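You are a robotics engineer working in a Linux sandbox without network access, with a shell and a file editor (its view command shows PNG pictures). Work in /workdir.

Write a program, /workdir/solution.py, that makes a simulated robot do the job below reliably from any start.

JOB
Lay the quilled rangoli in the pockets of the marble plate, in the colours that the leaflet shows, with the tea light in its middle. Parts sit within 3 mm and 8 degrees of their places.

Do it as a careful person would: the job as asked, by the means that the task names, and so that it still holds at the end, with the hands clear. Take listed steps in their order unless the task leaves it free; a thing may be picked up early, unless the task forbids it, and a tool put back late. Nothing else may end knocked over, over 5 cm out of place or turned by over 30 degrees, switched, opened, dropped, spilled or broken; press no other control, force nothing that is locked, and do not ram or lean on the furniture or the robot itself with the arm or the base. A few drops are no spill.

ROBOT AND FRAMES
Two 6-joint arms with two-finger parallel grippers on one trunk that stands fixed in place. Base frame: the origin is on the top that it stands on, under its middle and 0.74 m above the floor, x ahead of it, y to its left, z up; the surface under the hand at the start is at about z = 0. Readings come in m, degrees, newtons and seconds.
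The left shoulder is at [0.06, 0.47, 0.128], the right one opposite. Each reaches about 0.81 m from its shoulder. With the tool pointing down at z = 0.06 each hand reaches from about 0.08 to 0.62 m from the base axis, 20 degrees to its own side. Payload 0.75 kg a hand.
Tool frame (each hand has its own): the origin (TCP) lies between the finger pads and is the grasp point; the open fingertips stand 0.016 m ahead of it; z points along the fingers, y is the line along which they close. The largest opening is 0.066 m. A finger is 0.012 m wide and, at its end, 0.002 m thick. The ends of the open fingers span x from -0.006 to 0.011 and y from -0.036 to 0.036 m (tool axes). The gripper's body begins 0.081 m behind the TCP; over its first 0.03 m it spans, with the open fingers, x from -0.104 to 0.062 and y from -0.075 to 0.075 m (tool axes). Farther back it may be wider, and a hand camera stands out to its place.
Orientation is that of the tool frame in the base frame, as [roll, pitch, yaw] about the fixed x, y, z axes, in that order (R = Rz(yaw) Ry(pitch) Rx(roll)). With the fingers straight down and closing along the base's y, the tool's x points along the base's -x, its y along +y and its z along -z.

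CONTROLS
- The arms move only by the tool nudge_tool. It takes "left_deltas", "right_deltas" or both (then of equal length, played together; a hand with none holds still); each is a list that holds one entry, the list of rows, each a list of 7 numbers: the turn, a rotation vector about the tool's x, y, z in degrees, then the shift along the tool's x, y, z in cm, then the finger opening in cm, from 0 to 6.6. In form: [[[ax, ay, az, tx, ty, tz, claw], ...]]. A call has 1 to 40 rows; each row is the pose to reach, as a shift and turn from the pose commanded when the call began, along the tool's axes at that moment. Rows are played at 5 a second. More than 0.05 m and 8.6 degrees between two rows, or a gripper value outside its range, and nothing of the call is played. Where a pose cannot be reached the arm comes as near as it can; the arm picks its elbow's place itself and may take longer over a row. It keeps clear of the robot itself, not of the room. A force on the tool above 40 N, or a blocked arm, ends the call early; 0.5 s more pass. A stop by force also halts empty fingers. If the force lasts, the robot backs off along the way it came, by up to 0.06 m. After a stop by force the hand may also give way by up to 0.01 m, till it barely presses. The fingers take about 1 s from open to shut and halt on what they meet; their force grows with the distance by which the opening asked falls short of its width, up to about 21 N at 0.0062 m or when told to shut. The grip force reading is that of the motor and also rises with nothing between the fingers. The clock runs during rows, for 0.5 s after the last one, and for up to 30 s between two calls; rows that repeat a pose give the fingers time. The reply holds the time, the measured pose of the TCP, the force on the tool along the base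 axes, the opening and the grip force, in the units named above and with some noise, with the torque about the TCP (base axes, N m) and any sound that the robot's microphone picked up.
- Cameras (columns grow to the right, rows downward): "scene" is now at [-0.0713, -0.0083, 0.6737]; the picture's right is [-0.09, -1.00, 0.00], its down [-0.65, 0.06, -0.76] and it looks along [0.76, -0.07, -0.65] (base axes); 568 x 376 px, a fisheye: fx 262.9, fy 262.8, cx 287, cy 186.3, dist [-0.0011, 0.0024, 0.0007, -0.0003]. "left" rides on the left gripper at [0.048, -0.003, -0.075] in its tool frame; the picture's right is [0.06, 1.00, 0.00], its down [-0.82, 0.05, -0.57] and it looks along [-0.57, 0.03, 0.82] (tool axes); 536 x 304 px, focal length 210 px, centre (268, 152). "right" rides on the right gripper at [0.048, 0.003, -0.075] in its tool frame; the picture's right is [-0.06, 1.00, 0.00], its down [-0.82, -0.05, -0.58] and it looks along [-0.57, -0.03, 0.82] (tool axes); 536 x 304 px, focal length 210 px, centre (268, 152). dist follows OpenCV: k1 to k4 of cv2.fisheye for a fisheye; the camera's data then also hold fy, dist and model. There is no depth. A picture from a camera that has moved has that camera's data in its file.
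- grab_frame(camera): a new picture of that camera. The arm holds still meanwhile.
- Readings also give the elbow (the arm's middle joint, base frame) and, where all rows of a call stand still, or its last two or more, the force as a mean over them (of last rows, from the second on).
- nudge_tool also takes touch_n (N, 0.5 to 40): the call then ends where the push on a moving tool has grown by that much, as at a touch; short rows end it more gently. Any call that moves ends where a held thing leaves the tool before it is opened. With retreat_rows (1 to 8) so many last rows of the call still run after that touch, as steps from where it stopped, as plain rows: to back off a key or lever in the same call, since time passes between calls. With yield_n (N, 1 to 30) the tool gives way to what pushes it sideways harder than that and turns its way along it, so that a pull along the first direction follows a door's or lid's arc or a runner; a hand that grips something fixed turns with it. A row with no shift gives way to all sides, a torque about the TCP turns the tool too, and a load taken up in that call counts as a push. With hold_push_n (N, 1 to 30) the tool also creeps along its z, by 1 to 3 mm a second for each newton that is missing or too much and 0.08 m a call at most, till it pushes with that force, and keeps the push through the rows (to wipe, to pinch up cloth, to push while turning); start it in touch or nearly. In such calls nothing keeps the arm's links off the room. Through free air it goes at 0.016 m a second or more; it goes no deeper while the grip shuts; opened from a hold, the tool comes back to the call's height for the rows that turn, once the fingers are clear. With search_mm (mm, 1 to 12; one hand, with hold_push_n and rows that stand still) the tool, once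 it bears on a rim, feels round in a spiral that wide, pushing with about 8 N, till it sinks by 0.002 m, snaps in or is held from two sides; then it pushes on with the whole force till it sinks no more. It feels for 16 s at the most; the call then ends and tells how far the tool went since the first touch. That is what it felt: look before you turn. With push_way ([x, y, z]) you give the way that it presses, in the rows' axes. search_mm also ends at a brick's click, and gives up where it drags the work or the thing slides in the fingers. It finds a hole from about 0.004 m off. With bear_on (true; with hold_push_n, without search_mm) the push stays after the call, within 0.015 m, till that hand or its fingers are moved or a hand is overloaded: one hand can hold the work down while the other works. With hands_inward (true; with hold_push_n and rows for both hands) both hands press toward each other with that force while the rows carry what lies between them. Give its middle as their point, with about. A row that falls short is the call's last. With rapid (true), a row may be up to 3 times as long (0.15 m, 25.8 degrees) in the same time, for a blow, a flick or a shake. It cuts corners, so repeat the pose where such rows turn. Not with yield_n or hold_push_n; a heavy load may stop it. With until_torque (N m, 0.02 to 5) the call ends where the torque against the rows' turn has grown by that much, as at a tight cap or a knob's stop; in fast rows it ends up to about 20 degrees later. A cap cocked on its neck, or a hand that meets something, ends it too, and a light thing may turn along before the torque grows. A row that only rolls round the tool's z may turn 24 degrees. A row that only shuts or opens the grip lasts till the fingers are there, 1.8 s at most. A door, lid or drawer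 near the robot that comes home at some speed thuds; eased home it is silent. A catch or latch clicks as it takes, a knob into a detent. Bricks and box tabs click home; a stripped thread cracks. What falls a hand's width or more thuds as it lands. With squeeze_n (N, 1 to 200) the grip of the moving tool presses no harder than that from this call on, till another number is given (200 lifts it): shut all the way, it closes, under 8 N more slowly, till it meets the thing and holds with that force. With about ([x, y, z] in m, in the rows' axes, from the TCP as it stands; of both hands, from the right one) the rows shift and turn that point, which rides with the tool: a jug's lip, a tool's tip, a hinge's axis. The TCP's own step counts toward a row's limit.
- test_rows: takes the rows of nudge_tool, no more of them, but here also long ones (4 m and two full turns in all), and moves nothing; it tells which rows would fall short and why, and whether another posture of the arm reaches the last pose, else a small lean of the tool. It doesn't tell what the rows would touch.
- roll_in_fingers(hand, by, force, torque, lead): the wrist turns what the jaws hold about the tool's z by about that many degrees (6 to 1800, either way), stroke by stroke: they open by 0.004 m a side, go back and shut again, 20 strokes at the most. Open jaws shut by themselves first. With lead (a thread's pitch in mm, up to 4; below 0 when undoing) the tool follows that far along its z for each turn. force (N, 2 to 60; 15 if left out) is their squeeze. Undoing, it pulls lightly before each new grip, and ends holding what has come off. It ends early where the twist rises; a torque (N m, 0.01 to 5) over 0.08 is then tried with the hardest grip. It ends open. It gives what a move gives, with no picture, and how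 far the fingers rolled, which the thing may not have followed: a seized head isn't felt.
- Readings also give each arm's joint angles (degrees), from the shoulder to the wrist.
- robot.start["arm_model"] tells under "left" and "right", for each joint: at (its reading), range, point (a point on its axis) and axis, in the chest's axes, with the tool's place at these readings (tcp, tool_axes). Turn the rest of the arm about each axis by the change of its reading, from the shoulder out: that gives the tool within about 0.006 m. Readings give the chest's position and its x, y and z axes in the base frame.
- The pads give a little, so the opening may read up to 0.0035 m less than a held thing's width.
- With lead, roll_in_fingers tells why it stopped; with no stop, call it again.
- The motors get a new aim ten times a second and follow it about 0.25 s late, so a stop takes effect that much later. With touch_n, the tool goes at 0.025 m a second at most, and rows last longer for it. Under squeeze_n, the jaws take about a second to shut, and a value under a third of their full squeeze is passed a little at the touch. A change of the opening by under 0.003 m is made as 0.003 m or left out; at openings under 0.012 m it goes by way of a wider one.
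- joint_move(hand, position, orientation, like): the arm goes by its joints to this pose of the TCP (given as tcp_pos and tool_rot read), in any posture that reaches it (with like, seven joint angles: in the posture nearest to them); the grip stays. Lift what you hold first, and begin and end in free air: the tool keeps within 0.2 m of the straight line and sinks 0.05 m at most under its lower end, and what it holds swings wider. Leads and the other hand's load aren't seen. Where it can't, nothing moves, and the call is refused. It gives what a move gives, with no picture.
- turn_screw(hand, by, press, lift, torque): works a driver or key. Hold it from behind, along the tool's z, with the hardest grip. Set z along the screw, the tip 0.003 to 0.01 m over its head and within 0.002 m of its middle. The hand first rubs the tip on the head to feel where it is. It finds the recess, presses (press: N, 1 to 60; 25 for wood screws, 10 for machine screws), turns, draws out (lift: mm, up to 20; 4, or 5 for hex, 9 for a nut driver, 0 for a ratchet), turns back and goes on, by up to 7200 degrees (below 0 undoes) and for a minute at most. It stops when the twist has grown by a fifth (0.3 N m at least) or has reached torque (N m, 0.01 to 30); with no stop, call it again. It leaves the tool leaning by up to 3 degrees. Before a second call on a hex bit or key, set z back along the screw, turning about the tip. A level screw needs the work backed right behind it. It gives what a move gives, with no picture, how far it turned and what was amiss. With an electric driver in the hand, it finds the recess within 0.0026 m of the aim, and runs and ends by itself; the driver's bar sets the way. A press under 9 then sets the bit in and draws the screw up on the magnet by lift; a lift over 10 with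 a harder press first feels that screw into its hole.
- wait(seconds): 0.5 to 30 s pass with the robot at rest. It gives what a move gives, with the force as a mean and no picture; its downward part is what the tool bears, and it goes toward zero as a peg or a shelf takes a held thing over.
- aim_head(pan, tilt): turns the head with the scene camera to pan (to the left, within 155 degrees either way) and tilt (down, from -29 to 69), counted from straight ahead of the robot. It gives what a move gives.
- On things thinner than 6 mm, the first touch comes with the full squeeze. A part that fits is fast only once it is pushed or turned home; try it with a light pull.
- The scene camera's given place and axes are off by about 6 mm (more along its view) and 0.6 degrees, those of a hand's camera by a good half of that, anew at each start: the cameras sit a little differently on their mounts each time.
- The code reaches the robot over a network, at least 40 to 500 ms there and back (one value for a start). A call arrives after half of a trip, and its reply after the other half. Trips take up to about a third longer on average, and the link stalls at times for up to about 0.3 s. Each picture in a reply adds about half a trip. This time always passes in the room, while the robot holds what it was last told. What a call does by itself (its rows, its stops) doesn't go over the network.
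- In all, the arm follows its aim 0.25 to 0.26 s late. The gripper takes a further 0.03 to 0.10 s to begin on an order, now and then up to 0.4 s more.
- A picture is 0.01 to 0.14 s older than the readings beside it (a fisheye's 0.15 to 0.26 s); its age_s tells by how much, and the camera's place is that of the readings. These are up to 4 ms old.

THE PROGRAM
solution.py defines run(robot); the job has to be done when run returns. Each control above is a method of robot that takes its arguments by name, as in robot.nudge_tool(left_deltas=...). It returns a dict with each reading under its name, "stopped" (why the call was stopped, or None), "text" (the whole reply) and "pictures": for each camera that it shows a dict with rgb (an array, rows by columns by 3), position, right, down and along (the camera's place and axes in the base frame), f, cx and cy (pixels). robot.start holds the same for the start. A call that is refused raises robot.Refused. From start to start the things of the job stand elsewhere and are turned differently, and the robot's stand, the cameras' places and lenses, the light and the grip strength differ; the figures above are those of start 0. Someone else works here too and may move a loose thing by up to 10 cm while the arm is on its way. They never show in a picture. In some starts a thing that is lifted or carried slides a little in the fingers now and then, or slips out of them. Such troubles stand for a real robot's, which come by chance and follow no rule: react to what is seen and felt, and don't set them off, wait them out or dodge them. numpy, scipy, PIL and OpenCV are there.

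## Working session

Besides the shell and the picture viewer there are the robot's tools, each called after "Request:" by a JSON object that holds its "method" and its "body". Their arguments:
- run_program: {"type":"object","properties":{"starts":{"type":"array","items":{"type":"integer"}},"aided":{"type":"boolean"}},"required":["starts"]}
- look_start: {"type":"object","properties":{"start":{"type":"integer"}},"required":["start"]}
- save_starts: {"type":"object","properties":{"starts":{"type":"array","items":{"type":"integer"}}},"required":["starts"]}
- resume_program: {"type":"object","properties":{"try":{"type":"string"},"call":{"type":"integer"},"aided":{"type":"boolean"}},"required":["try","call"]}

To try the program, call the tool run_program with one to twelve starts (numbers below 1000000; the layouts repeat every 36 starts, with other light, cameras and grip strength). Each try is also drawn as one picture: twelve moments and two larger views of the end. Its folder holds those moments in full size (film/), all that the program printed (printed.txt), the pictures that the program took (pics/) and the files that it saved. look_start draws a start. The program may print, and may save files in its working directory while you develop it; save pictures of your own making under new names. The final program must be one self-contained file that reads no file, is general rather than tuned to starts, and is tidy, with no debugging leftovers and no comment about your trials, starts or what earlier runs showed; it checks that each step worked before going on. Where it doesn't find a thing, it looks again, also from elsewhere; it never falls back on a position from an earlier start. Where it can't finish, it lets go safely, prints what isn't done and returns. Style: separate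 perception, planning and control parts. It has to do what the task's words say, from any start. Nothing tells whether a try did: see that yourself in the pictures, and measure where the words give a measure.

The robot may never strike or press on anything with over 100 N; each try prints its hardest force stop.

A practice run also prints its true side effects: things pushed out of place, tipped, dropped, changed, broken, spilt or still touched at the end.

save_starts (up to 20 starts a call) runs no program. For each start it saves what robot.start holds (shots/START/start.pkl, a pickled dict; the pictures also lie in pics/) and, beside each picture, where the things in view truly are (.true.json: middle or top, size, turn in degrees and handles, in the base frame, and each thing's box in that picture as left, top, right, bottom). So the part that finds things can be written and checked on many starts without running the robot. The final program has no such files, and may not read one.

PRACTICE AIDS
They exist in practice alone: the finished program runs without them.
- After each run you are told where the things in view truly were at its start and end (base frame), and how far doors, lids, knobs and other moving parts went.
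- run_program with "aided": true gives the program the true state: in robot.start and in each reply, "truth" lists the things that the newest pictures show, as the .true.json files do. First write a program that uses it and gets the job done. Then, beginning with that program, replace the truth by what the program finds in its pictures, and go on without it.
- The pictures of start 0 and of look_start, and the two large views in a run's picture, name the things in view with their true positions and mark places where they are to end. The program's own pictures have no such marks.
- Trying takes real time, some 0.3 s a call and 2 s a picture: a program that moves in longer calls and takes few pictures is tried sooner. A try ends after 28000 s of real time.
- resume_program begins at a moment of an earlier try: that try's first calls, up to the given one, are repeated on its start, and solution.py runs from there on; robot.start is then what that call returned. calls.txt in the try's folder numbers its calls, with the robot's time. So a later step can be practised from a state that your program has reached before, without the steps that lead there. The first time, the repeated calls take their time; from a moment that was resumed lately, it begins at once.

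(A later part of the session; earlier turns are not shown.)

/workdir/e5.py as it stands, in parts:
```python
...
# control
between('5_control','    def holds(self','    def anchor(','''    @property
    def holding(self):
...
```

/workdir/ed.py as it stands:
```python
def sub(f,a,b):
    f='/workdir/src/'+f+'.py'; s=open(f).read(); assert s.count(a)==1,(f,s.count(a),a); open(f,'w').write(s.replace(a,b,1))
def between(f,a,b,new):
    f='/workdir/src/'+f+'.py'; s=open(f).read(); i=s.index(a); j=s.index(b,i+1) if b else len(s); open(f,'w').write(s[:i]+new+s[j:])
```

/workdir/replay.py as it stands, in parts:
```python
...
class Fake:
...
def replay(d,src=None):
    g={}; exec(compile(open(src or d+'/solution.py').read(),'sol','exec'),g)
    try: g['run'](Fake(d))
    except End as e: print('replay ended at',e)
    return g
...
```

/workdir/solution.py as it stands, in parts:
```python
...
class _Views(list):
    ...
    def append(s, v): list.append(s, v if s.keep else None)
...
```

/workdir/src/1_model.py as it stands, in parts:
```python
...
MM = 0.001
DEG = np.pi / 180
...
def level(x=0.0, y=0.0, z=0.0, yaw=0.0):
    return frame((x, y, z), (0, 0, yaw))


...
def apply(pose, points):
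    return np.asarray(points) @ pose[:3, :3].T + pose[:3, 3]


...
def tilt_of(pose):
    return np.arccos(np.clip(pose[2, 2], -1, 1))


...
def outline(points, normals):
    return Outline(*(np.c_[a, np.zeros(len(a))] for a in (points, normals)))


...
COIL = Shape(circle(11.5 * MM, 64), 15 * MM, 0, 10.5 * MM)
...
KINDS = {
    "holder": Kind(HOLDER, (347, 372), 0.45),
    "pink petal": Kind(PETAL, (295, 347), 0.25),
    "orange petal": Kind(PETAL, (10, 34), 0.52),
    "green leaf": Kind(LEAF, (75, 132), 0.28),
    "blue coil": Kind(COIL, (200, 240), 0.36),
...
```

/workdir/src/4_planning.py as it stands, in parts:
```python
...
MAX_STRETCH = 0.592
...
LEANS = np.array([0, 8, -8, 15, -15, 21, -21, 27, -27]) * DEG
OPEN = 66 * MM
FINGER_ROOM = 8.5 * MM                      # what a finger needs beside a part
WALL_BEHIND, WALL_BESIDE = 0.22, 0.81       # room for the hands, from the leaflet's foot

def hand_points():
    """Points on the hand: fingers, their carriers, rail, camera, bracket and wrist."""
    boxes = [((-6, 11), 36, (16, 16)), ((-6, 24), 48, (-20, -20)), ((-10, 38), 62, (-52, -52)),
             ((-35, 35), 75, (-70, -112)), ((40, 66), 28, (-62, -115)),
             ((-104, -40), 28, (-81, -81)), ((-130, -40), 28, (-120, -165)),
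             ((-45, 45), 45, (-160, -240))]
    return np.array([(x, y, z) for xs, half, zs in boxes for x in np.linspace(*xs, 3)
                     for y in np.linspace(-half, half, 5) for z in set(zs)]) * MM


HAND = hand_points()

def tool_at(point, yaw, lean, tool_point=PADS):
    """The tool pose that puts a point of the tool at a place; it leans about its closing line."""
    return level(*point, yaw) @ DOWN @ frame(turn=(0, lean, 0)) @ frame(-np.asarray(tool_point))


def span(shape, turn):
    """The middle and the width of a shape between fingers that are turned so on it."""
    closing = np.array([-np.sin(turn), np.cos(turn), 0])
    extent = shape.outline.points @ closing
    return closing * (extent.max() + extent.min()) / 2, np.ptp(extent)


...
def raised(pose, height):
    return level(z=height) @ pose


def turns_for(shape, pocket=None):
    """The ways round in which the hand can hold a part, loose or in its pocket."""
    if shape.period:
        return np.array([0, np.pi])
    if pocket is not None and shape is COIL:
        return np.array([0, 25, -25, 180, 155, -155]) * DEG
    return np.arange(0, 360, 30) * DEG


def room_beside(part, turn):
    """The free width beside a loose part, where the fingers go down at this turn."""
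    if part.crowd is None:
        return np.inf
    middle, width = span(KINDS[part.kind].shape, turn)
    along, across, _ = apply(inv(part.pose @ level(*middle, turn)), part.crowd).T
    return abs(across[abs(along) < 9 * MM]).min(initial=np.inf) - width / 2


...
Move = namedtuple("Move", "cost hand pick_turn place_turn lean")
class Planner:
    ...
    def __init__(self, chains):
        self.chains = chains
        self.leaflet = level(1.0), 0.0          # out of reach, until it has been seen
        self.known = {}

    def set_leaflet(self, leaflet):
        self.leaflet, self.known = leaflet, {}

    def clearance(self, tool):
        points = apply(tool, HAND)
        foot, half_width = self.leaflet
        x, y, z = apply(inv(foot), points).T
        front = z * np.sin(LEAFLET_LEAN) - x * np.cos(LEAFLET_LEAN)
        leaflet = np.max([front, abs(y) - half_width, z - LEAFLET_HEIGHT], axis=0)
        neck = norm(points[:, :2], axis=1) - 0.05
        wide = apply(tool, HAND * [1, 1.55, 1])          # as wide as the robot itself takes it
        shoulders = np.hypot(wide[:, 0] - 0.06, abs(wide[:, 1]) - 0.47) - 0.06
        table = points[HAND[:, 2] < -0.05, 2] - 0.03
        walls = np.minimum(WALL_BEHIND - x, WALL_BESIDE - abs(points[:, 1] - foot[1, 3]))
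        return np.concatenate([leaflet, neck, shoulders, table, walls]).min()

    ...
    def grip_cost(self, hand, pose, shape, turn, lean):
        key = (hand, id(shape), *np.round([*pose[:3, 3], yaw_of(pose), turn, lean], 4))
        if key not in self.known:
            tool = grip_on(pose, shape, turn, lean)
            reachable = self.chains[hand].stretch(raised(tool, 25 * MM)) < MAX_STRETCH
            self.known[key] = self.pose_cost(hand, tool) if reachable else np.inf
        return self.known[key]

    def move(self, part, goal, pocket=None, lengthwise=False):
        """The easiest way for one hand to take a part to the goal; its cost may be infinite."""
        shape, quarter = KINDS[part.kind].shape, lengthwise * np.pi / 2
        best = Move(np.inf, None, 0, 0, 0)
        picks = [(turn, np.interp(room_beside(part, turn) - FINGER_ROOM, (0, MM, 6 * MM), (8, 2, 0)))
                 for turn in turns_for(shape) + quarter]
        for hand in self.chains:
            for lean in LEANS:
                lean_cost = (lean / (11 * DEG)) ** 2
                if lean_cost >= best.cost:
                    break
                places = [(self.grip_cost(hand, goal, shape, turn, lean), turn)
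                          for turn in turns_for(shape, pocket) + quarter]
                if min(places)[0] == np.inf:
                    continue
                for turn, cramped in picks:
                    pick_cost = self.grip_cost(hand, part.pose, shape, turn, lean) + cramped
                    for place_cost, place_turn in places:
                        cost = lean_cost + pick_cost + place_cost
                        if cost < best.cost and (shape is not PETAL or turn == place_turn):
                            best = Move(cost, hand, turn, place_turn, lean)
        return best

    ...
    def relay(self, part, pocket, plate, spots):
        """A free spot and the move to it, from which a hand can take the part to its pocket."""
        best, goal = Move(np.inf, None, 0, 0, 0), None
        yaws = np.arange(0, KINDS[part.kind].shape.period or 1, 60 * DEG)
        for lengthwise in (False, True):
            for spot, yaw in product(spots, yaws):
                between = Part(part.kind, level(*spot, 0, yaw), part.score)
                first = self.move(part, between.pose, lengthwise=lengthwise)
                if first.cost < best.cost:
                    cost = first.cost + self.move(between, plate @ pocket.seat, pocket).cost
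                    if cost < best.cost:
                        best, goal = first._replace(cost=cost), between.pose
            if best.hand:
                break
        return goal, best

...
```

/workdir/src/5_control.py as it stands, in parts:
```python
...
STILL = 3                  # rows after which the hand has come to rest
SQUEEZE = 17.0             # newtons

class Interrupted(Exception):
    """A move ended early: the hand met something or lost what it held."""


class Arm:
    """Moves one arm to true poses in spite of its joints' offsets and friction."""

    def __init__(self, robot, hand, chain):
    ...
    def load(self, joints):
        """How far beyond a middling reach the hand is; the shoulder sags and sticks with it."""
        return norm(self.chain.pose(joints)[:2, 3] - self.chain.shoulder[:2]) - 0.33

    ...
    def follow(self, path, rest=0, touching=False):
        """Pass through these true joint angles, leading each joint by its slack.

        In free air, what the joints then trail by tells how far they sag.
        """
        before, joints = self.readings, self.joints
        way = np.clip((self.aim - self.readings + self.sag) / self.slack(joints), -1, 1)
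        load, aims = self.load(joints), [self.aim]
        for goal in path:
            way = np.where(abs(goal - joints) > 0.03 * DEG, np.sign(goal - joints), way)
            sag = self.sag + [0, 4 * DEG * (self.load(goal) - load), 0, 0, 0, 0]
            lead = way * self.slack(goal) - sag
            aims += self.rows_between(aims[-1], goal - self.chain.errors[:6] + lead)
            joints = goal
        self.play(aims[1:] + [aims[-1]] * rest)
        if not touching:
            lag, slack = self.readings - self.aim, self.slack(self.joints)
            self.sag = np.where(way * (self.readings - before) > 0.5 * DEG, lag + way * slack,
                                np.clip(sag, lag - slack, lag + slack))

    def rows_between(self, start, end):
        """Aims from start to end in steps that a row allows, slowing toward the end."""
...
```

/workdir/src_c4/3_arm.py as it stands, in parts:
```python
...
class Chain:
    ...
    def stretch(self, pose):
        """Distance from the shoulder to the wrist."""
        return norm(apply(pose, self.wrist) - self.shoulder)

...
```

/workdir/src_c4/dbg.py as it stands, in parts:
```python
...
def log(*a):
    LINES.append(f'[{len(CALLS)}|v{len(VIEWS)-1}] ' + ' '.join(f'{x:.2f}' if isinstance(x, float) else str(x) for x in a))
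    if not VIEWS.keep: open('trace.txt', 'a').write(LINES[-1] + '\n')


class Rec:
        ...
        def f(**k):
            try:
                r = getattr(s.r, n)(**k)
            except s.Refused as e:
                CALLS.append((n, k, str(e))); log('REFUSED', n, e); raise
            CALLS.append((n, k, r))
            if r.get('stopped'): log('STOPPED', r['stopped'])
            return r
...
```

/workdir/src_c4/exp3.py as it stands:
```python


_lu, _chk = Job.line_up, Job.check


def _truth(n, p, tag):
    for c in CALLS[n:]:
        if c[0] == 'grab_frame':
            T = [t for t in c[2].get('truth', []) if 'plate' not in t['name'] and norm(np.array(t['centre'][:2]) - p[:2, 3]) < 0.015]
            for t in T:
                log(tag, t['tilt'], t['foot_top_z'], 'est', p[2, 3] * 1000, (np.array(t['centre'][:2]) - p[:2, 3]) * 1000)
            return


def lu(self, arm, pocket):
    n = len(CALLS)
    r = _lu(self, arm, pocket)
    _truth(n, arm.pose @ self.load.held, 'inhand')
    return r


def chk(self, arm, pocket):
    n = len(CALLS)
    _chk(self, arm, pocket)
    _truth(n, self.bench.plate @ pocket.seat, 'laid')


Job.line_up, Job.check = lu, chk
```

```bash
cd /workdir && cat > t44.py <<'E'
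import pickle, numpy as np
from scipy.optimize import least_squares
exec(''.join(open(f'src/{n}.py').read() for n in ['1_model','2_perception','3_arm','4_planning']))
P=pickle.load(open('runs/018_start33/probe.pkl','rb'))
def at(b,z,lean,yaw,r): return tool_at([r*np.cos(b*DEG), r*np.sin(b*DEG), z],(b+yaw)*DEG,lean*DEG)
T=np.array([at(*p[:4],0.075 if p[4] is None else p[4]+0.0025) for p in P]); free=np.array([p[4] is None for p in P])
def gap(pts,R,H,k):
    w=np.einsum('nij,kj->nki',T[:,:3,:3],pts)+T[:,None,:3,3]
    g=(np.sqrt(w[...,0]**2+w[...,1]**2+(k*(w[...,2]-H))**2)-R).min(1)
    return np.where(free,np.minimum(g,0),g)*1000
def show(f,res,lim=7):
    r=res(f.x); print((f.x*1000).round(0), r.std().round(1), r.min().round(), r.max().round())
    for p,e in zip(P,r):
        if abs(e)>lim: print('   ',p[:4],p[4] and round(p[4]*1000),round(e))
def pts_of(a):
    return np.array([(xx,s*y,z) for x0,x1,y,z in a.reshape(-1,4) for xx in (x0,(x0+x1)/2,x1) for s in (-1,-0.5,0,0.5,1)])
res=lambda x: gap(HAND,x[0],x[1],x[2]*10)
show(least_squares(res,[0.12,0.06,0.1],loss='soft_l1',f_scale=3,x_scale=0.01),res,15)
res=lambda x: gap(pts_of(x[3:]),x[0],x[1],x[2]*10)
for x0 in ([0.12,0.06,0.1, -0.006,0.011,0.032,0.016, -0.02,0.02,0.06,-0.055],
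           [0.12,0.06,0.1, -0.006,0.011,0.032,0.016, -0.02,0.02,0.06,-0.055,-0.06,0.02,0.03,-0.08]):
    show(least_squares(res,x0,loss='soft_l1',f_scale=3,x_scale=0.01),res)
E
timeout 200 python3 t44.py
```

```text
[115.  40. 112.] 8.1 -29.0 26.0
    (0, 0.0105, 0, 0) 130 -29
    (0, 0.0105, 0, 20) 145 -22
    (0, 0.0105, 0, -20) 145 -22
    (0, 0.0105, 15, 130) 175 -21
    (0, 0.0105, 27, 130) 195 -16
    (0, 0.0105, -15, 20) 175 -18
    (0, 0.16, 27, 130) 90 26
    (40, 0.0105, 0, 0) 130 -29
    (40, 0.0105, 0, 20) 140 -26
    (40, 0.0105, 0, -20) 145 -22
    (40, 0.0105, 15, 20) 120 -16
    (-45, 0.0105, 0, 0) 130 -29
    (-45, 0.0105, 0, 20) 145 -22
    (-45, 0.0105, 0, -20) 140 -26
    (-45, 0.0105, 15, -20) 120 -16
[120.  50. 123.  -2.   7.  36.  14. -23.  25.  57. -53.] 4.6 -11.0 26.0
    (0, 0.0105, 0, 65) 165 -9
    (0, 0.0105, 0, -65) 165 -9
    (0, 0.0105, 15, 130) 175 -11
    (0, 0.0105, 27, 90) 180 10
    (0, 0.0105, -15, 0) 180 26
    (0, 0.0105, -15, 20) 175 11
    (0, 0.0105, -15, 65) 175 -8
    (0, 0.0105, -15, -20) 180 15
    (0, 0.0105, -15, -65) 175 -8
    (0, 0.08, -15, 90) 140 -8
    (0, 0.16, 27, 130) 90 26
    (40, 0.0105, 27, 20) 110 -8
    (40, 0.0105, 27, 130) 210 15
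    (40, 0.08, 15, 130) 150 8
    (-45, 0.0105, 27, 130) 205 10
    (-45, 0.0105, 27, -20) 110 -8
[120.  52. 128.  -2.   7.  35.  14. -23.  24.  56. -51. -60.  21.  30.
 -80.] 4.7 -11.0 28.0
    (0, 0.0105, 0, 65) 165 -9
    (0, 0.0105, 0, -65) 165 -9
    (0, 0.0105, 15, 130) 175 -11
    (0, 0.0105, 27, 90) 180 10
    (0, 0.0105, -15, 0) 180 27
    (0, 0.0105, -15, 20) 175 11
    (0, 0.0105, -15, 65) 175 -7
    (0, 0.0105, -15, -20) 180 16
    (0, 0.0105, -15, -65) 175 -7
    (0, 0.08, -15, 90) 140 -8
    (0, 0.16, 27, 130) 90 28
    (40, 0.0105, 27, 130) 210 16
    (40, 0.08, 15, 130) 150 8
    (-45, 0.0105, 27, 130) 205 11
```

```bash
cd /workdir && ls runs | tr '\n' ' '; echo; grep -H -i "INTERRUPTED" runs/*/printed.txt | cut -c1-220; echo; grep -l "out of reach" runs/*/calls.txt; head -c 1500 runs/017_start32/calls.txt; cat src/dbg.py; cat src/exp3.py; cat summ.py
```

```text
002_start1 004_start0 005_start0 005_start12 005_start7 006_start0 006_start7 007_start0 007_start7 008_start0 008_start14 009_start0 009_start14 010_start2 011_start2 012_start0 012_start2 013_start21 014_start1 014_start11 014_start16 014_start3 014_start4 014_start5 015_start1 015_start11 015_start16 015_start3 016_start33 017_start14 017_start23 017_start30 017_start32 017_start33 017_start5 018_start33 
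runs/009_start14/printed.txt:    raise Interrupted(reply["stopped"])
runs/009_start14/printed.txt:<run_path>.Interrupted: stopped in row 29 (right hand): the arm was blocked (hand on something outside); the commanded pose is now the measured one
runs/010_start2/printed.txt:    raise Interrupted(reply["stopped"])
runs/010_start2/printed.txt:<run_path>.Interrupted: stopped in row 2 (left hand): the force on the tool passed its limit at 51 N (the readings are from after the stop); the commanded pose is now the measured one

1 7.5 s nudge_tool
2 8.6 s joint_move
3 11.4 s nudge_tool
4 12.5 s joint_move
5 13.9 s aim_head
6 15.2 s wait
7 15.6 s grab_frame
8 22.4 s nudge_tool
9 22.8 s grab_frame
10 28.2 s nudge_tool
11 28.5 s grab_frame
12 32.8 s nudge_tool
13 33.2 s grab_frame
14 38.5 s nudge_tool
15 38.9 s grab_frame
16 42.4 s nudge_tool
17 42.7 s grab_frame
18 47.4 s nudge_tool
19 47.8 s grab_frame
20 51.9 s nudge_tool
21 52.3 s grab_frame
22 56.9 s nudge_tool
23 61.6 s nudge_tool
24 62.2 s grab_frame
25 67.3 s nudge_tool
26 67.7 s grab_frame
27 71.8 s nudge_tool
28 72.0 s grab_frame
29 77.0 s nudge_tool
30 77.3 s grab_frame
31 81.7 s nudge_tool
32 82.0 s grab_frame
33 86.0 s nudge_tool
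34 86.4 s grab_frame
35 90.8 s nudge_tool
36 91.2 s grab_frame
37 95.5 s nudge_tool
38 96.8 s aim_head
39 98.1 s wait
40 98.5 s grab_frame
41 101.6 s nudge_tool
42 102.0 s grab_frame
43 106.4 s nudge_tool
44 106.7 s grab_frame
45 110.3 s nudge_tool
46 110.7 s grab_frame
47 114.7 s nudge_tool
48 115.0 s grab_frame
49 119.9 s nudge_tool
50 120.4 s grab_frame
51 126.4 s nudge_tool
52 128.7 s nudge_tool
53 129.0 s grab_frame
54 134.3 s nudge_tool
55 134.7 s grab_frame
56 139.9 s nudge_tool
57 140.2 s grab_frame
58 144.7 s nudge_tool
59 145.0 s grab_frame
60 150.3 s nudge_tool
61 150.6 s grab_frame
62 156.5 s nudge_tool
63 156.9 s grab_frame
64 160.3 s nudge_tool
65 160.7 s grab_frame
66 163.0 s nudge_tool
67 163.3 s grab_frame
68 165.2 s nudge_tool
69 166.9 s nudge_tool
70 168.4 s nudge_tool
71 170.6 s nudge_tool
72 17

import resource, pickle, time, traceback
class _Views(list):
    keep = False
    def append(s, v): list.append(s, v if s.keep else None)
VIEWS = _Views()
U = np.r_[[1000] * 3, [1 / DEG] * 3]
np.set_printoptions(precision=2, suppress=True, linewidth=220)
LINES = []
CALLS = []


def log(*a):
    LINES.append(f'[{len(CALLS)}|v{len(VIEWS)-1}] ' + ' '.join(f'{x:.2f}' if isinstance(x, float) else str(x) for x in a))
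    if not VIEWS.keep: open('trace.txt', 'a').write(LINES[-1] + '\n')


class Rec:
    def __init__(s, robot):
        s.r = robot; s.start = robot.start; s.Refused = robot.Refused

    def __getattr__(s, n):
        def f(**k):
            try:
                r = getattr(s.r, n)(**k)
            except s.Refused as e:
                CALLS.append((n, k, str(e))); log('REFUSED', n, e); raise
            CALLS.append((n, k, r))
            if r.get('stopped'): log('STOPPED', r['stopped'])
            return r
        return f


_run = run


def run(robot):
    t0 = time.process_time()
    VIEWS.keep = type(robot).__name__ == 'Fake'
    try:
        _run(Rec(robot))
    except Exception:
        LINES.append(traceback.format_exc()); print(LINES[-1])
    finally:
        if type(robot).__name__ != 'Fake':
            pickle.dump((robot.start, CALLS), open('log.pkl', 'wb'))
            open('trace.txt', 'w').write('\n'.join(LINES) + '\n')
            print('cpu', round(time.process_time() - t0), 'calls', len(CALLS), 'views', len(VIEWS), 'MB', resource.getrusage(0).ru_maxrss // 1024)


_sl, _lal = Job.see_load, Job.look_at_laid


def _truth(p, tag):
    c = [c for c in CALLS if c[0] == 'grab_frame'][-1]
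    T = [t for t in c[2].get('truth', []) if 'plate' not in t['name'] and norm(np.array(t['centre'][:2]) - p[:2, 3]) < 0.015]
    for t in T:
        log(tag, t['tilt'], t['foot_top_z'], 'est', p[2, 3] * 1000, (np.array(t['centre'][:2]) - p[:2, 3]) * 1000)


def sl(self, arm, view):
    r = _sl(self, arm, view)
    _truth(arm.pose @ self.load.held, 'inhand')
    return r


def lal(self, arm, pocket):
    r = _lal(self, arm, pocket)
    _truth(self.bench.plate @ pocket.seat, 'laid')
    return r


Job.see_load, Job.look_at_laid = sl, lal
import sys,re,glob
for d in sum((sorted(glob.glob('runs/'+a+'*')) for a in sys.argv[1:]),[]):
    try: L=open(d+'/trace.txt').read().splitlines()
    except Exception: continue
    out=[]; cur=''
    for l in L:
        m=re.match(r'\[(\d+)\|v(-?\d+)\] (.*)',l)
        if not m: cur+='\n'+l; continue
        n,v,t=m.groups(); t=t.strip(); w=t.replace('[',' ').replace(']',' ').split()
        if w[0]=='calib': cur+=f' calib {w[1]}'
        elif w[0]=='overview': cur+=f' ov{w[1]}'
        elif w[0]=='==':
            out.append(cur); i=w.index('pocket'); cur=f'v{v} {w[1][:3]}>{w[i+1]}{w[i+2][0]} c{float(w[i+3]):.0f}'+(f' L{float(w[i+4]):.0f}' if float(w[i+4]) else '')+(' RELAY' if 'relay' in w else '')
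        elif w[0]=='inspect':
            k=2 if w[1]=='holder' else 3
            if float(w[k])<.75 or float(w[k+2])<.8: cur+=f' insp({w[k]},{w[k+2]})'
        elif w[0]=='room' and float(w[1])<12: cur+=f' room{float(w[1]):.0f}'
        elif w[0]=='looked': cur+=' look' if out else ''
        elif w[0]=='grip': cur+=f' g{float(w[1]):.0f}'
        elif w[0]=='held':
            x=list(map(float,w[1:7]))
            if max(abs(x[0]),abs(x[1]))>1.5 or abs(x[2])>1 or abs(x[5])>3.5 and 'hol' not in cur or max(abs(x[3]),abs(x[4]))>3: cur+=f' held({x[0]:.1f},{x[1]:.1f},{x[2]:.1f},{x[3]:.0f},{x[4]:.0f},{x[5]:.0f})'
        elif w[0]=='face':
            if float(w[1])<.55: cur+=f' face{w[1]}'
        elif w[0]=='top':
            if float(w[2])<.7: cur+=f' top{w[2]}'
        elif w[0]=='plate':
            if float(w[2])<.8 or int(w[1])<30 or max(abs(float(x)) for x in w[4:6])>2: cur+=f' plate({w[1]},{w[2]},{w[4]},{w[5]})'
        elif w[0]=='press': cur+=f' p{float(w[3]):.0f}'
        elif w[0]=='circle': cur+=f'o{float(w[3]):.0f}'
        elif w[0]=='home': cur+=f'h{float(w[3]):.0f}'
        elif w[0]=='CHECK': cur+=' UNSEEN' if w[1]=='unseen' else f' t{float(w[-1]):.1f}'+('!!' if float(w[-1])>3.2 else '')
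        elif w[0] in('inhand','laid'):
            if float(w[1])>2: cur+=f' {w[0].upper()}TILT{w[1]}'
        elif w[0]=='REVIEW':
            import numpy as np; a=np.fmax(*eval(t[7:].replace('nan','np.nan'))); cur+=f' REVIEW min {np.nanmin(a):.1f} nan {np.isnan(a).sum()} argmin {np.nanargmin(a)}'
        elif w[0].isupper(): cur+=' '+t[:150]
    out.append(cur); print('##',d); print(' | '.join(out))
```

```bash
cd /workdir && grep -H -i "STOPPED\|INTERRUPTED" runs/*/trace.txt | cut -c1-200 | head -40; for d in runs/01[2-7]*; do echo $d $(grep -c ' held ' $d/trace.txt 2>/dev/null) $(python3 summ.py ${d#runs/} | grep -o 'held([^)]*)' | head -8 | tr '\n' ' '); done
```

```text
runs/009_start14/trace.txt:[69|v28] STOPPED stopped in row 29 (right hand): the arm was blocked (hand on something outside); the commanded pose is now the measured one
runs/009_start14/trace.txt:    raise Interrupted(reply["stopped"])
runs/009_start14/trace.txt:<run_path>.Interrupted: stopped in row 29 (right hand): the arm was blocked (hand on something outside); the commanded pose is now the measured one
runs/010_start2/trace.txt:[86|v29] STOPPED stopped in row 2 (left hand): the force on the tool passed its limit at 51 N (the readings are from after the stop); the commanded pose is now the measured o
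runs/010_start2/trace.txt:    raise Interrupted(reply["stopped"])
runs/010_start2/trace.txt:<run_path>.Interrupted: stopped in row 2 (left hand): the force on the tool passed its limit at 51 N (the readings are from after the stop); the commanded pose is now the mea
runs/014_start5/trace.txt:[71|v27] STOPPED stopped in row 10 (right hand): the held thing left the tool; the commanded pose is now the measured one
runs/014_start5/trace.txt:[71|v27] INTERRUPTED stopped in row 10 (right hand): the held thing left the tool; the commanded pose is now the measured one 37.80 [ 366.86 -132.61   92.9 ]
runs/017_start32/trace.txt:[71|v28] STOPPED stopped in row 4 (right hand): the held thing left the tool; the commanded pose is now the measured one
runs/017_start32/trace.txt:[71|v28] INTERRUPTED stopped in row 4 (right hand): the held thing left the tool; the commanded pose is now the measured one 31.80 [ 411.38 -397.7    82.2 ]
runs/017_start33/trace.txt:[591|v164] STOPPED stopped in row 3 (left hand): the force on the tool passed its limit at 55 N (the readings are from after the stop); the commanded pose is now the measure
runs/017_start33/trace.txt:[591|v164] INTERRUPTED stopped in row 3 (left hand): the force on the tool passed its limit at 55 N (the readings are from after the stop); the commanded pose is now the mea
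runs/017_start33/trace.txt:[644|v164] STOPPED stopped in row 22 (left hand): the arm was blocked (forearm on something outside); the commanded pose is now the measured one
runs/017_start33/trace.txt:[676|v164] STOPPED stopped in row 3 (left hand): the arm was blocked; the commanded pose is now the measured one
runs/017_start33/trace.txt:[683|v164] STOPPED stopped in row 4 (left hand): the arm was blocked; the commanded pose is now the measured one
runs/017_start33/trace.txt:[691|v164] STOPPED stopped in row 3 (left hand): the arm was blocked (hand on something outside); the commanded pose is now the measured one
runs/017_start33/trace.txt:[729|v164] STOPPED stopped in row 28 (left hand): the arm was blocked (hand on something outside); the commanded pose is now the measured one
runs/017_start33/trace.txt:[744|v164] STOPPED stopped in row 20 (left hand): the arm was blocked (forearm on something outside); the commanded pose is now the measured one
runs/012_start0 21 held(67.0,0.8,-0.6,-0,-0,-1) held(54.0,0.8,1.1,-0,-0,0) held(51.0,0.8,0.2,0,0,-0) held(55.0,0.8,0.6,-0,-0,0) held(62.0,0.9,0.6,-1,0,0) held(60.0,0.9,0.3,-1,-0,0) held(56.0,0.8,0.3,-1,1,0) held(48.0,1.0,-0.1,1,0,0)
runs/012_start2 21 held(80.0,0.9,0.2,-0,0,-1) held(65.0,0.9,0.1,-1,0,0) held(59.0,0.9,0.7,0,0,0) held(54.0,0.9,0.9,-1,0,0) held(57.0,0.8,0.6,-1,0,0) held(50.0,0.8,0.9,-0,1,0) held(44.0,0.7,1.3,-0,-1,0) held(50.0,0.9,-0.6,1,-0,0)
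runs/013_start21 25 held(73.0,0.8,-1.0,-1,-1,-0) held(61.0,0.9,1.1,-0,0,0) held(58.0,0.9,0.8,-0,-0,0) held(48.0,0.8,-0.3,-0,0,-0) held(59.0,0.9,0.3,1,-0,0) held(49.0,0.7,1.1,0,1,0) held(57.0,0.8,1.0,-0,-0,0) held(50.0,1.0,-0.5,1,0,-0)
runs/014_start1 held(86.0,0.9,-1.5,-1,-1,-0) held(61.0,0.9,1.6,-0,-0,0) held(60.0,0.9,1.3,-1,0,0) held(61.0,0.9,0.8,0,0,0) held(63.0,0.9,0.7,-0,1,0) held(61.0,0.8,-0.1,1,-0,-0) held(49.0,0.8,0.6,1,-0,0) held(48.0,1.0,0.3,1,-0,0)
runs/014_start11
runs/014_start16 20 held(86.0,0.9,-1.5,-1,-1,-0) held(61.0,0.9,1.6,-0,-0,0) held(60.0,0.9,1.3,-1,0,0) held(61.0,0.9,0.8,0,0,0) held(63.0,0.9,0.7,-0,1,0) held(61.0,0.8,-0.1,1,-0,-0) held(49.0,0.8,0.6,1,-0,0) held(48.0,1.0,0.3,1,-0,0)
runs/014_start3 20 held(72.0,0.8,-2.0,-1,-1,-0) held(57.0,0.8,0.7,0,0,0) held(62.0,0.9,0.2,0,-0,0) held(49.0,0.7,0.8,-0,0,0) held(63.0,0.9,1.0,-0,-1,0) held(59.0,0.9,0.6,0,-0,0) held(61.0,0.9,0.6,-0,1,0) held(50.0,1.0,-0.7,1,0,0)
runs/014_start4 20 held(66.0,0.8,-1.9,-1,1,-1) held(56.0,0.8,0.9,0,0,0) held(63.0,0.9,0.3,-1,1,0) held(46.0,0.7,1.0,-1,-1,0) held(53.0,0.8,0.7,-1,1,0) held(62.0,0.9,-0.2,-1,1,0) held(52.0,0.7,0.6,0,-1,0) held(54.0,1.0,-0.7,1,0,0)
runs/014_start5 20 held(58.0,0.9,-0.0,0,-0,-0) held(63.0,0.8,0.2,0,0,0) held(63.0,0.9,-0.0,-1,-1,-0) held(62.0,0.9,0.1,1,-0,-0) held(60.0,0.9,0.7,0,-1,0) held(61.0,0.9,-0.2,1,0,-0) held(49.0,1.0,-0.8,1,-0,-0) held(50.0,1.0,-0.6,2,-0,-0)
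runs/015_start1 23 held(0.7,0.3,3.0,0,0,0) held(2.0,2.0,-3.4,-0,-0,-0) held(-1.7,-0.0,0.1,-0,0,-0) held(0.5,-0.2,-2.9,-0,-0,-0) held(1.8,-1.1,0.0,-0,-0,0)
runs/015_start11 20 held(-1.7,-0.0,0.1,-0,0,-0) held(0.5,-0.2,-2.9,-0,-0,-0)
runs/015_start16 23 held(1.8,-1.1,0.0,-0,-0,0)
runs/015_start3 26 held(2.4,1.4,-3.0,-0,-0,-0) held(1.4,1.2,-4.2,-0,0,-0)
runs/016_start33 0
runs/017_start14 31 held(0.2,-0.2,-3.5,0,-0,-0) held(-0.1,-0.2,-0.0,0,0,-4) held(1.2,-0.1,0.0,0,-0,-4)
runs/017_start23 21 held(-0.2,-0.1,-0.1,0,-0,5)
runs/017_start30 20
runs/017_start32 26 held(-1.7,0.0,0.0,-0,0,1) held(-0.2,0.2,-3.1,0,0,-2) held(-0.8,-0.4,-2.6,0,0,2)
runs/017_start33 14 held(0.3,-0.0,-0.1,0,-0,-8) held(-0.1,0.3,-0.1,0,-0,-7) held(0.0,-0.1,-2.8,0,-0,1)
runs/017_start5 21
```

```bash
cd /workdir && cat t42.py; python3 - <<'E'
import pickle,glob
for f in sorted(glob.glob('runs/01[4-7]*/log.pkl')):
    s,C=pickle.load(open(f,'rb'))
    idx=[i for i,c in enumerate(C) if isinstance(c[2],dict) and 'out of reach' in c[2]['text']]
    if idx: print(f,idx[:20],len(idx)); 
    if idx and '33' in f:
        for i in idx[:3]: print(i,len(list(C[i][1].values())[0][0]), C[i][2]['text'][:420].replace('\n',' | '))
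E
```

```text
import pickle,sys
exec(open('solution.py').read())
start,calls=pickle.load(open(f'runs/{sys.argv[1]}/log.pkl','rb'))
for i in range(int(sys.argv[2]),int(sys.argv[3])):
    n,k,r=calls[i]
    if n in('nudge_tool','joint_move') and not isinstance(r,str):
        h='left' if 'left_deltas' in k or k.get('hand')=='left' else 'right'
        txt=r['text'].split('\n')[0][:170]
        print(i,n[:5],h[0],len(k.get(h+'_deltas',[[]])[0]),np.array(r[h+'_tcp_pos'])*1e3,np.round(r[h+'_joint angles']),txt)
runs/017_start33/log.pkl [375, 377, 379, 380, 381, 382, 392, 403, 405, 407, 409, 413, 417, 419, 422, 424, 426, 428, 430, 432] 194
375 11 time_s: 764.5 | left_tcp_pos: [0.1933, 0.5187, 0.0979] | left_tool_rot: [178.2, -18.4, 167.6] | left_ft_force: [1.0, -2.0, 2.4] | left_ft_torque: [-0.09, 0.16, 0.05] | left_grip_width: 0.066 | left_gripper_force: 0.1 | left_joint angles: [-8.6, -24.5, 0.0, 142.0, -8.3, 79.3, -18.5] | left_elbow: [-0.0092, 0.46, 0.4259] | left hand out of reach, approached as far as the arm can: row 8 (row 8: the arm would meet the robot's body; short 
377 7 time_s: 766.4 | left_tcp_pos: [0.193, 0.519, 0.0957] | left_tool_rot: [178.3, -18.5, 167.7] | left_ft_force: [1.8, -0.9, 2.8] | left_ft_torque: [-0.05, 0.2, 0.06] | left_grip_width: 0.066 | left_gripper_force: 0.1 | left_joint angles: [-8.7, -24.2, 0.0, 142.3, -8.3, 78.9, -18.5] | left_elbow: [-0.0078, 0.4601, 0.426] | left hand out of reach, approached as far as the arm can: row 1 (row 1: the arm would meet the robot's body; short by
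379 8 time_s: 768.7 | left_tcp_pos: [0.1926, 0.5193, 0.0949] | left_tool_rot: [178.4, -18.6, 167.7] | left_ft_force: [-0.2, -0.6, 3.1] | left_ft_torque: [-0.04, 0.08, 0.07] | left_grip_width: 0.0578 | left_gripper_force: 0.1 | left_joint angles: [-8.8, -24.2, 0.0, 142.4, -8.3, 78.8, -18.6] | left_elbow: [-0.008, 0.4589, 0.426] | left hand out of reach, approached as far as the arm can: row 1 (row 1: the arm would meet the robot's body; shor
```

```bash
cd /workdir && python3 - <<'E'
import pickle,glob
s,C=pickle.load(open('runs/017_start33/log.pkl','rb'))
for i in (375,377,379,380,381,382,392):
    r=C[i][2]; k=[k for k in r if 'out of reach' in k][0]; print(i,C[i][1]['left_deltas'][0][-1][3:6], r[k][:500]); print(r['text'].split('\n')[-1][-200:])
E
```

```text
375 [7.574379537844014, 4.939851943589785, 15.531022754343601] row 8 (row 8: the arm would meet the robot's body; short by 0.014 m and 2.0 degrees)
head pan, tilt: [0.0, 54.9]
377 [-0.570756707497053, -0.06295695488509612, 5.236431319710954] row 1 (row 1: the arm would meet the robot's body; short by 0.011 m and 0.0 degrees)
head pan, tilt: [0.0, 54.9]
379 [0.3717560108430348, -0.9298794646488862, 5.17693816786971] row 1 (row 1: the arm would meet the robot's body; short by 0.011 m and 1.0 degrees)
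head pan, tilt: [0.0, 54.9]
380 [1.3211345493818816, -1.8374954041730396, 4.313548256634971] row 1 (row 1: the arm would meet the robot's body; short by 0.01 m and 1.0 degrees)
head pan, tilt: [0.0, 54.9]
381 [2.188158008970209, -3.206993920927798, 3.7690596745229747] row 1 (row 1: the arm would meet the robot's body; short by 0.011 m and 1.0 degrees)
head pan, tilt: [0.0, 54.9]
382 [2.656138201184176, -4.072425964644855, 1.8359853784504114] row 1 (row 1: the arm would meet the robot's body; short by 0.011 m and 1.0 degrees)
head pan, tilt: [0.0, 54.9]
392 [-0.22417091509780718, -1.0787928465296193, -0.3645707164192897] row 1 (row 1: the arm would meet the robot's body; short by 0.004 m and 1.0 degrees)
head pan, tilt: [0.0, 54.9]
```

```bash
cd /workdir && cp -r src src_c5 && cat ed.py && cat > e60.py <<'E'
from ed import *
# guard model
between('4_planning','def hand_points():','def tool_at(','''def box_points(*boxes):
    """Points of the tool on boxes, each given in mm as its ends in x, half width and ends in z."""
    return np.array([(x, y, z) for xs, half, zs in boxes for x in np.linspace(*xs, 3)
                     for y in np.linspace(-half, half, 5) for z in set(zs)]) * MM


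# The hand's fingers, their carriers, rail, camera, bracket and wrist.
HAND = box_points(((-6, 11), 36, (16, 16)), ((-6, 24), 48, (-20, -20)), ((-10, 38), 62, (-52, -52)),
                  ((-35, 35), 75, (-70, -112)), ((40, 66), 28, (-62, -115)),
                  ((-104, -40), 28, (-81, -81)), ((-130, -40), 28, (-120, -165)),
                  ((-45, 45), 45, (-160, -240)))
# The points that the robot itself keeps out of a ball around each arm's foot.
GUARDED = box_points(((-2, 7), 36, (14, 14)), ((-23, 25), 57, (-53, -53)), ((-104, -40), 28, (-81, -81)))


''')
sub('4_planning','''        wide = apply(tool, HAND * [1, 1.55, 1])          # as wide as the robot itself takes it
        shoulders = np.hypot(wide[:, 0] - 0.06, abs(wide[:, 1]) - 0.47) - 0.06
''','''        guarded = apply(tool, GUARDED)
        feet = [norm((guarded - [*chain.shoulder[:2], 0.05]) * [1, 1, 1.23], axis=1) - self.ball
                for chain in self.chains.values()]
''')
sub('4_planning','[leaflet, neck, shoulders, table, walls]','[leaflet, neck, *feet, table, walls]')
sub('4_planning','''        self.known = {}

''','''        self.ball = 0.114                       # radius of the ball around an arm's foot
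        self.known = {}

''')
sub('4_planning','''    def clearance(self, tool):''','''    def widen_ball(self):
        self.ball, self.known = self.ball + 4 * MM, {}

    def clearance(self, tool):''')
sub('4_planning','''    closing = np.array([-np.sin(turn), np.cos(turn), 0])
    extent = shape.outline.points @ closing
    return closing * (extent.max() + extent.min()) / 2, np.ptp(extent)
''','''    along, across, _ = apply(level(yaw=-turn), shape.outline.points).T
    across = across[abs(along) < FINGER_WIDTH / 2]
    return level(yaw=turn)[:3, 1] * (across.max() + across.min()) / 2, np.ptp(across)
''')
sub('4_planning','abs(along) < 9 * MM]','abs(along) < FINGER_WIDTH / 2]')
sub('4_planning','FINGER_ROOM = 8.5 * MM ','FINGER_WIDTH = 18 * MM\nFINGER_ROOM = 8.5 * MM ')
sub('4_planning','OPEN = 66 * MM\n','SKEWS = np.array([0, 90, 25, -25, 45, -45]) * DEG       # rough grips, for moving a part aside\nOPEN = 66 * MM\n')
sub('4_planning','''    def move(self, part, goal, pocket=None, lengthwise=False):''','''    def move(self, part, goal, pocket=None, skew=0.0):''')
sub('4_planning','''        shape, quarter = KINDS[part.kind].shape, lengthwise * np.pi / 2
        best = Move(np.inf, None, 0, 0, 0)
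''','''        shape, best = KINDS[part.kind].shape, Move(np.inf, None, 0, 0, 0)
''')
sub('4_planning','for turn in turns_for(shape) + quarter]','for turn in turns_for(shape, tilt_of(part.pose) > ASKEW) + skew]')
sub('4_planning','for turn in turns_for(shape, pocket) + quarter]','for turn in turns_for(shape, shape is COIL and pocket) + skew]')
between('4_planning','def turns_for(','def room_beside(','''def turns_for(shape, confined):
    """The ways round in which the hand can hold a part; a round one may be confined as well."""
    if shape.period:
        return np.array([0, np.pi])
    return np.array([0, 25, -25, 180, 155, -155] if confined else range(0, 360, 30)) * DEG


''')
sub('4_planning','for lengthwise in (False, True):','for skew in SKEWS:')
sub('4_planning','between.pose, lengthwise=lengthwise)','between.pose, skew=skew)')
sub('4_planning','''            if best.hand:
                break
        return goal, best''','''            if best.cost < 16:
                break
        return goal, best''')
sub('4_planning','''            reachable = self.chains[hand].stretch(raised(tool, 25 * MM)) < MAX_STRETCH
''','''            reachable = self.chains[hand].stretch(raised(tool, 25 * MM)) < MAX_STRETCH
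''')
# falling short
sub('5_control','''    """A move ended early: the hand met something or lost what it held."""
''','''    """A move ended early: the hand met something or lost what it held."""


class FellShort(Interrupted):
    """The robot kept the hand from a pose that is too near to its own body."""
''')
sub('5_control','''                raise Interrupted(reply["stopped"])
''','''                raise Interrupted(reply["stopped"])
            if "out of reach" in reply["text"]:
                self.aim = self.readings - self.sag
                raise FellShort("the hand fell short of its aim")
''')
sub('5_control','''            self.sag = np.where(way * (self.readings - before) > 0.5 * DEG, lag + way * slack,
                                np.clip(sag, lag - slack, lag + slack))
''','''            sag = np.where(way * (self.readings - before) > 0.5 * DEG, lag + way * slack,
                           np.clip(sag, lag - slack, lag + slack))
            self.sag = np.clip(sag, -MAX_SAG, MAX_SAG)
''')
sub('5_control','SQUEEZE = 17.0 ','MAX_SAG = 3 * DEG\nSQUEEZE = 17.0 ')
E
python3 e60.py; python3 - <<'E'
import pickle,glob,numpy as np
# range of the joints' lag in ordinary runs
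exec(''.join(open(f'/workdir/src/{n}.py').read() for n in ['1_model','2_perception','3_arm','4_planning']))
print(open('/workdir/replay.py').read())
E
```

```text
def sub(f,a,b):
    f='/workdir/src/'+f+'.py'; s=open(f).read(); assert s.count(a)==1,(f,s.count(a),a); open(f,'w').write(s.replace(a,b,1))
def between(f,a,b,new):
    f='/workdir/src/'+f+'.py'; s=open(f).read(); i=s.index(a); j=s.index(b,i+1) if b else len(s); open(f,'w').write(s[:i]+new+s[j:])
import pickle,sys,os
class End(BaseException): pass
class Fake:
    class Refused(Exception): pass
    replay=True
    def __init__(s,d): s.start,s.calls=pickle.load(open(d+'/log.pkl','rb')); s.i=0
    def __getattr__(s,n):
        def f(**k):
            if s.i>=len(s.calls) or s.calls[s.i][0]!=n: raise End(s.i)
            s.i+=1; r=s.calls[s.i-1][2]
            if isinstance(r,str): raise s.Refused(r)
            return r
        return f
def replay(d,src=None):
    g={}; exec(compile(open(src or d+'/solution.py').read(),'sol','exec'),g)
    try: g['run'](Fake(d))
    except End as e: print('replay ended at',e)
    return g
def overlay(v,scale=2,box=None):
    import cv2,numpy as np
    im=(v.raw[:,:,::-1]*255).astype(np.uint8).copy()
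    e=cv2.morphologyEx(v.hidden,cv2.MORPH_GRADIENT,np.ones((2,2),np.uint8))>0; im[e]=(255,255,0)
    im=cv2.resize(im,None,fx=scale,fy=scale,interpolation=cv2.INTER_CUBIC)
    for m,t,g in getattr(v,'dbg',[]):
        for a,b,c in zip(m,t,g):
            cv2.circle(im,tuple((((a+.5)*scale-.5)*16).astype(int)),16,(0,255,0) if c else (0,0,255),-1,cv2.LINE_AA,4)
    if box: im=im[box[1]*scale:box[3]*scale,box[0]*scale:box[2]*scale]
    return im
```

```bash
cd /workdir && ls runs/017_start14 | head -20; cat > t46.py <<'E'
import sys,numpy as np
from replay import *
d='runs/'+sys.argv[1]
g={}; exec(compile(open(d+'/solution.py').read(),'sol','exec'),g)
S=[]; f=g['Arm'].follow
def ff(self,*a,**k):
    f(self,*a,**k); S.append(self.sag.copy())
g['Arm'].follow=ff
try: g['run'](Fake(d))
except End as e: print('end',e)
S=np.degrees(S); print(len(S),S.min(0),S.max(0))
E
(timeout 500 python3 t46.py 017_start14 & timeout 500 python3 t46.py 017_start32; wait)
```

```text
calls.txt
film
film.png
log.pkl
pics
printed.txt
solution.py
trace.txt
The rangoli is laid.
559 [-0.79 -0.11 -1.27 -0.62 -1.02 -1.1 ] [0.49 1.94 1.82 0.52 1.13 0.53]
The rangoli is laid.
695 [-0.48 -0.3  -2.25 -0.53 -0.74 -0.68] [0.57 3.03 1.73 0.6  1.14 0.74]
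```

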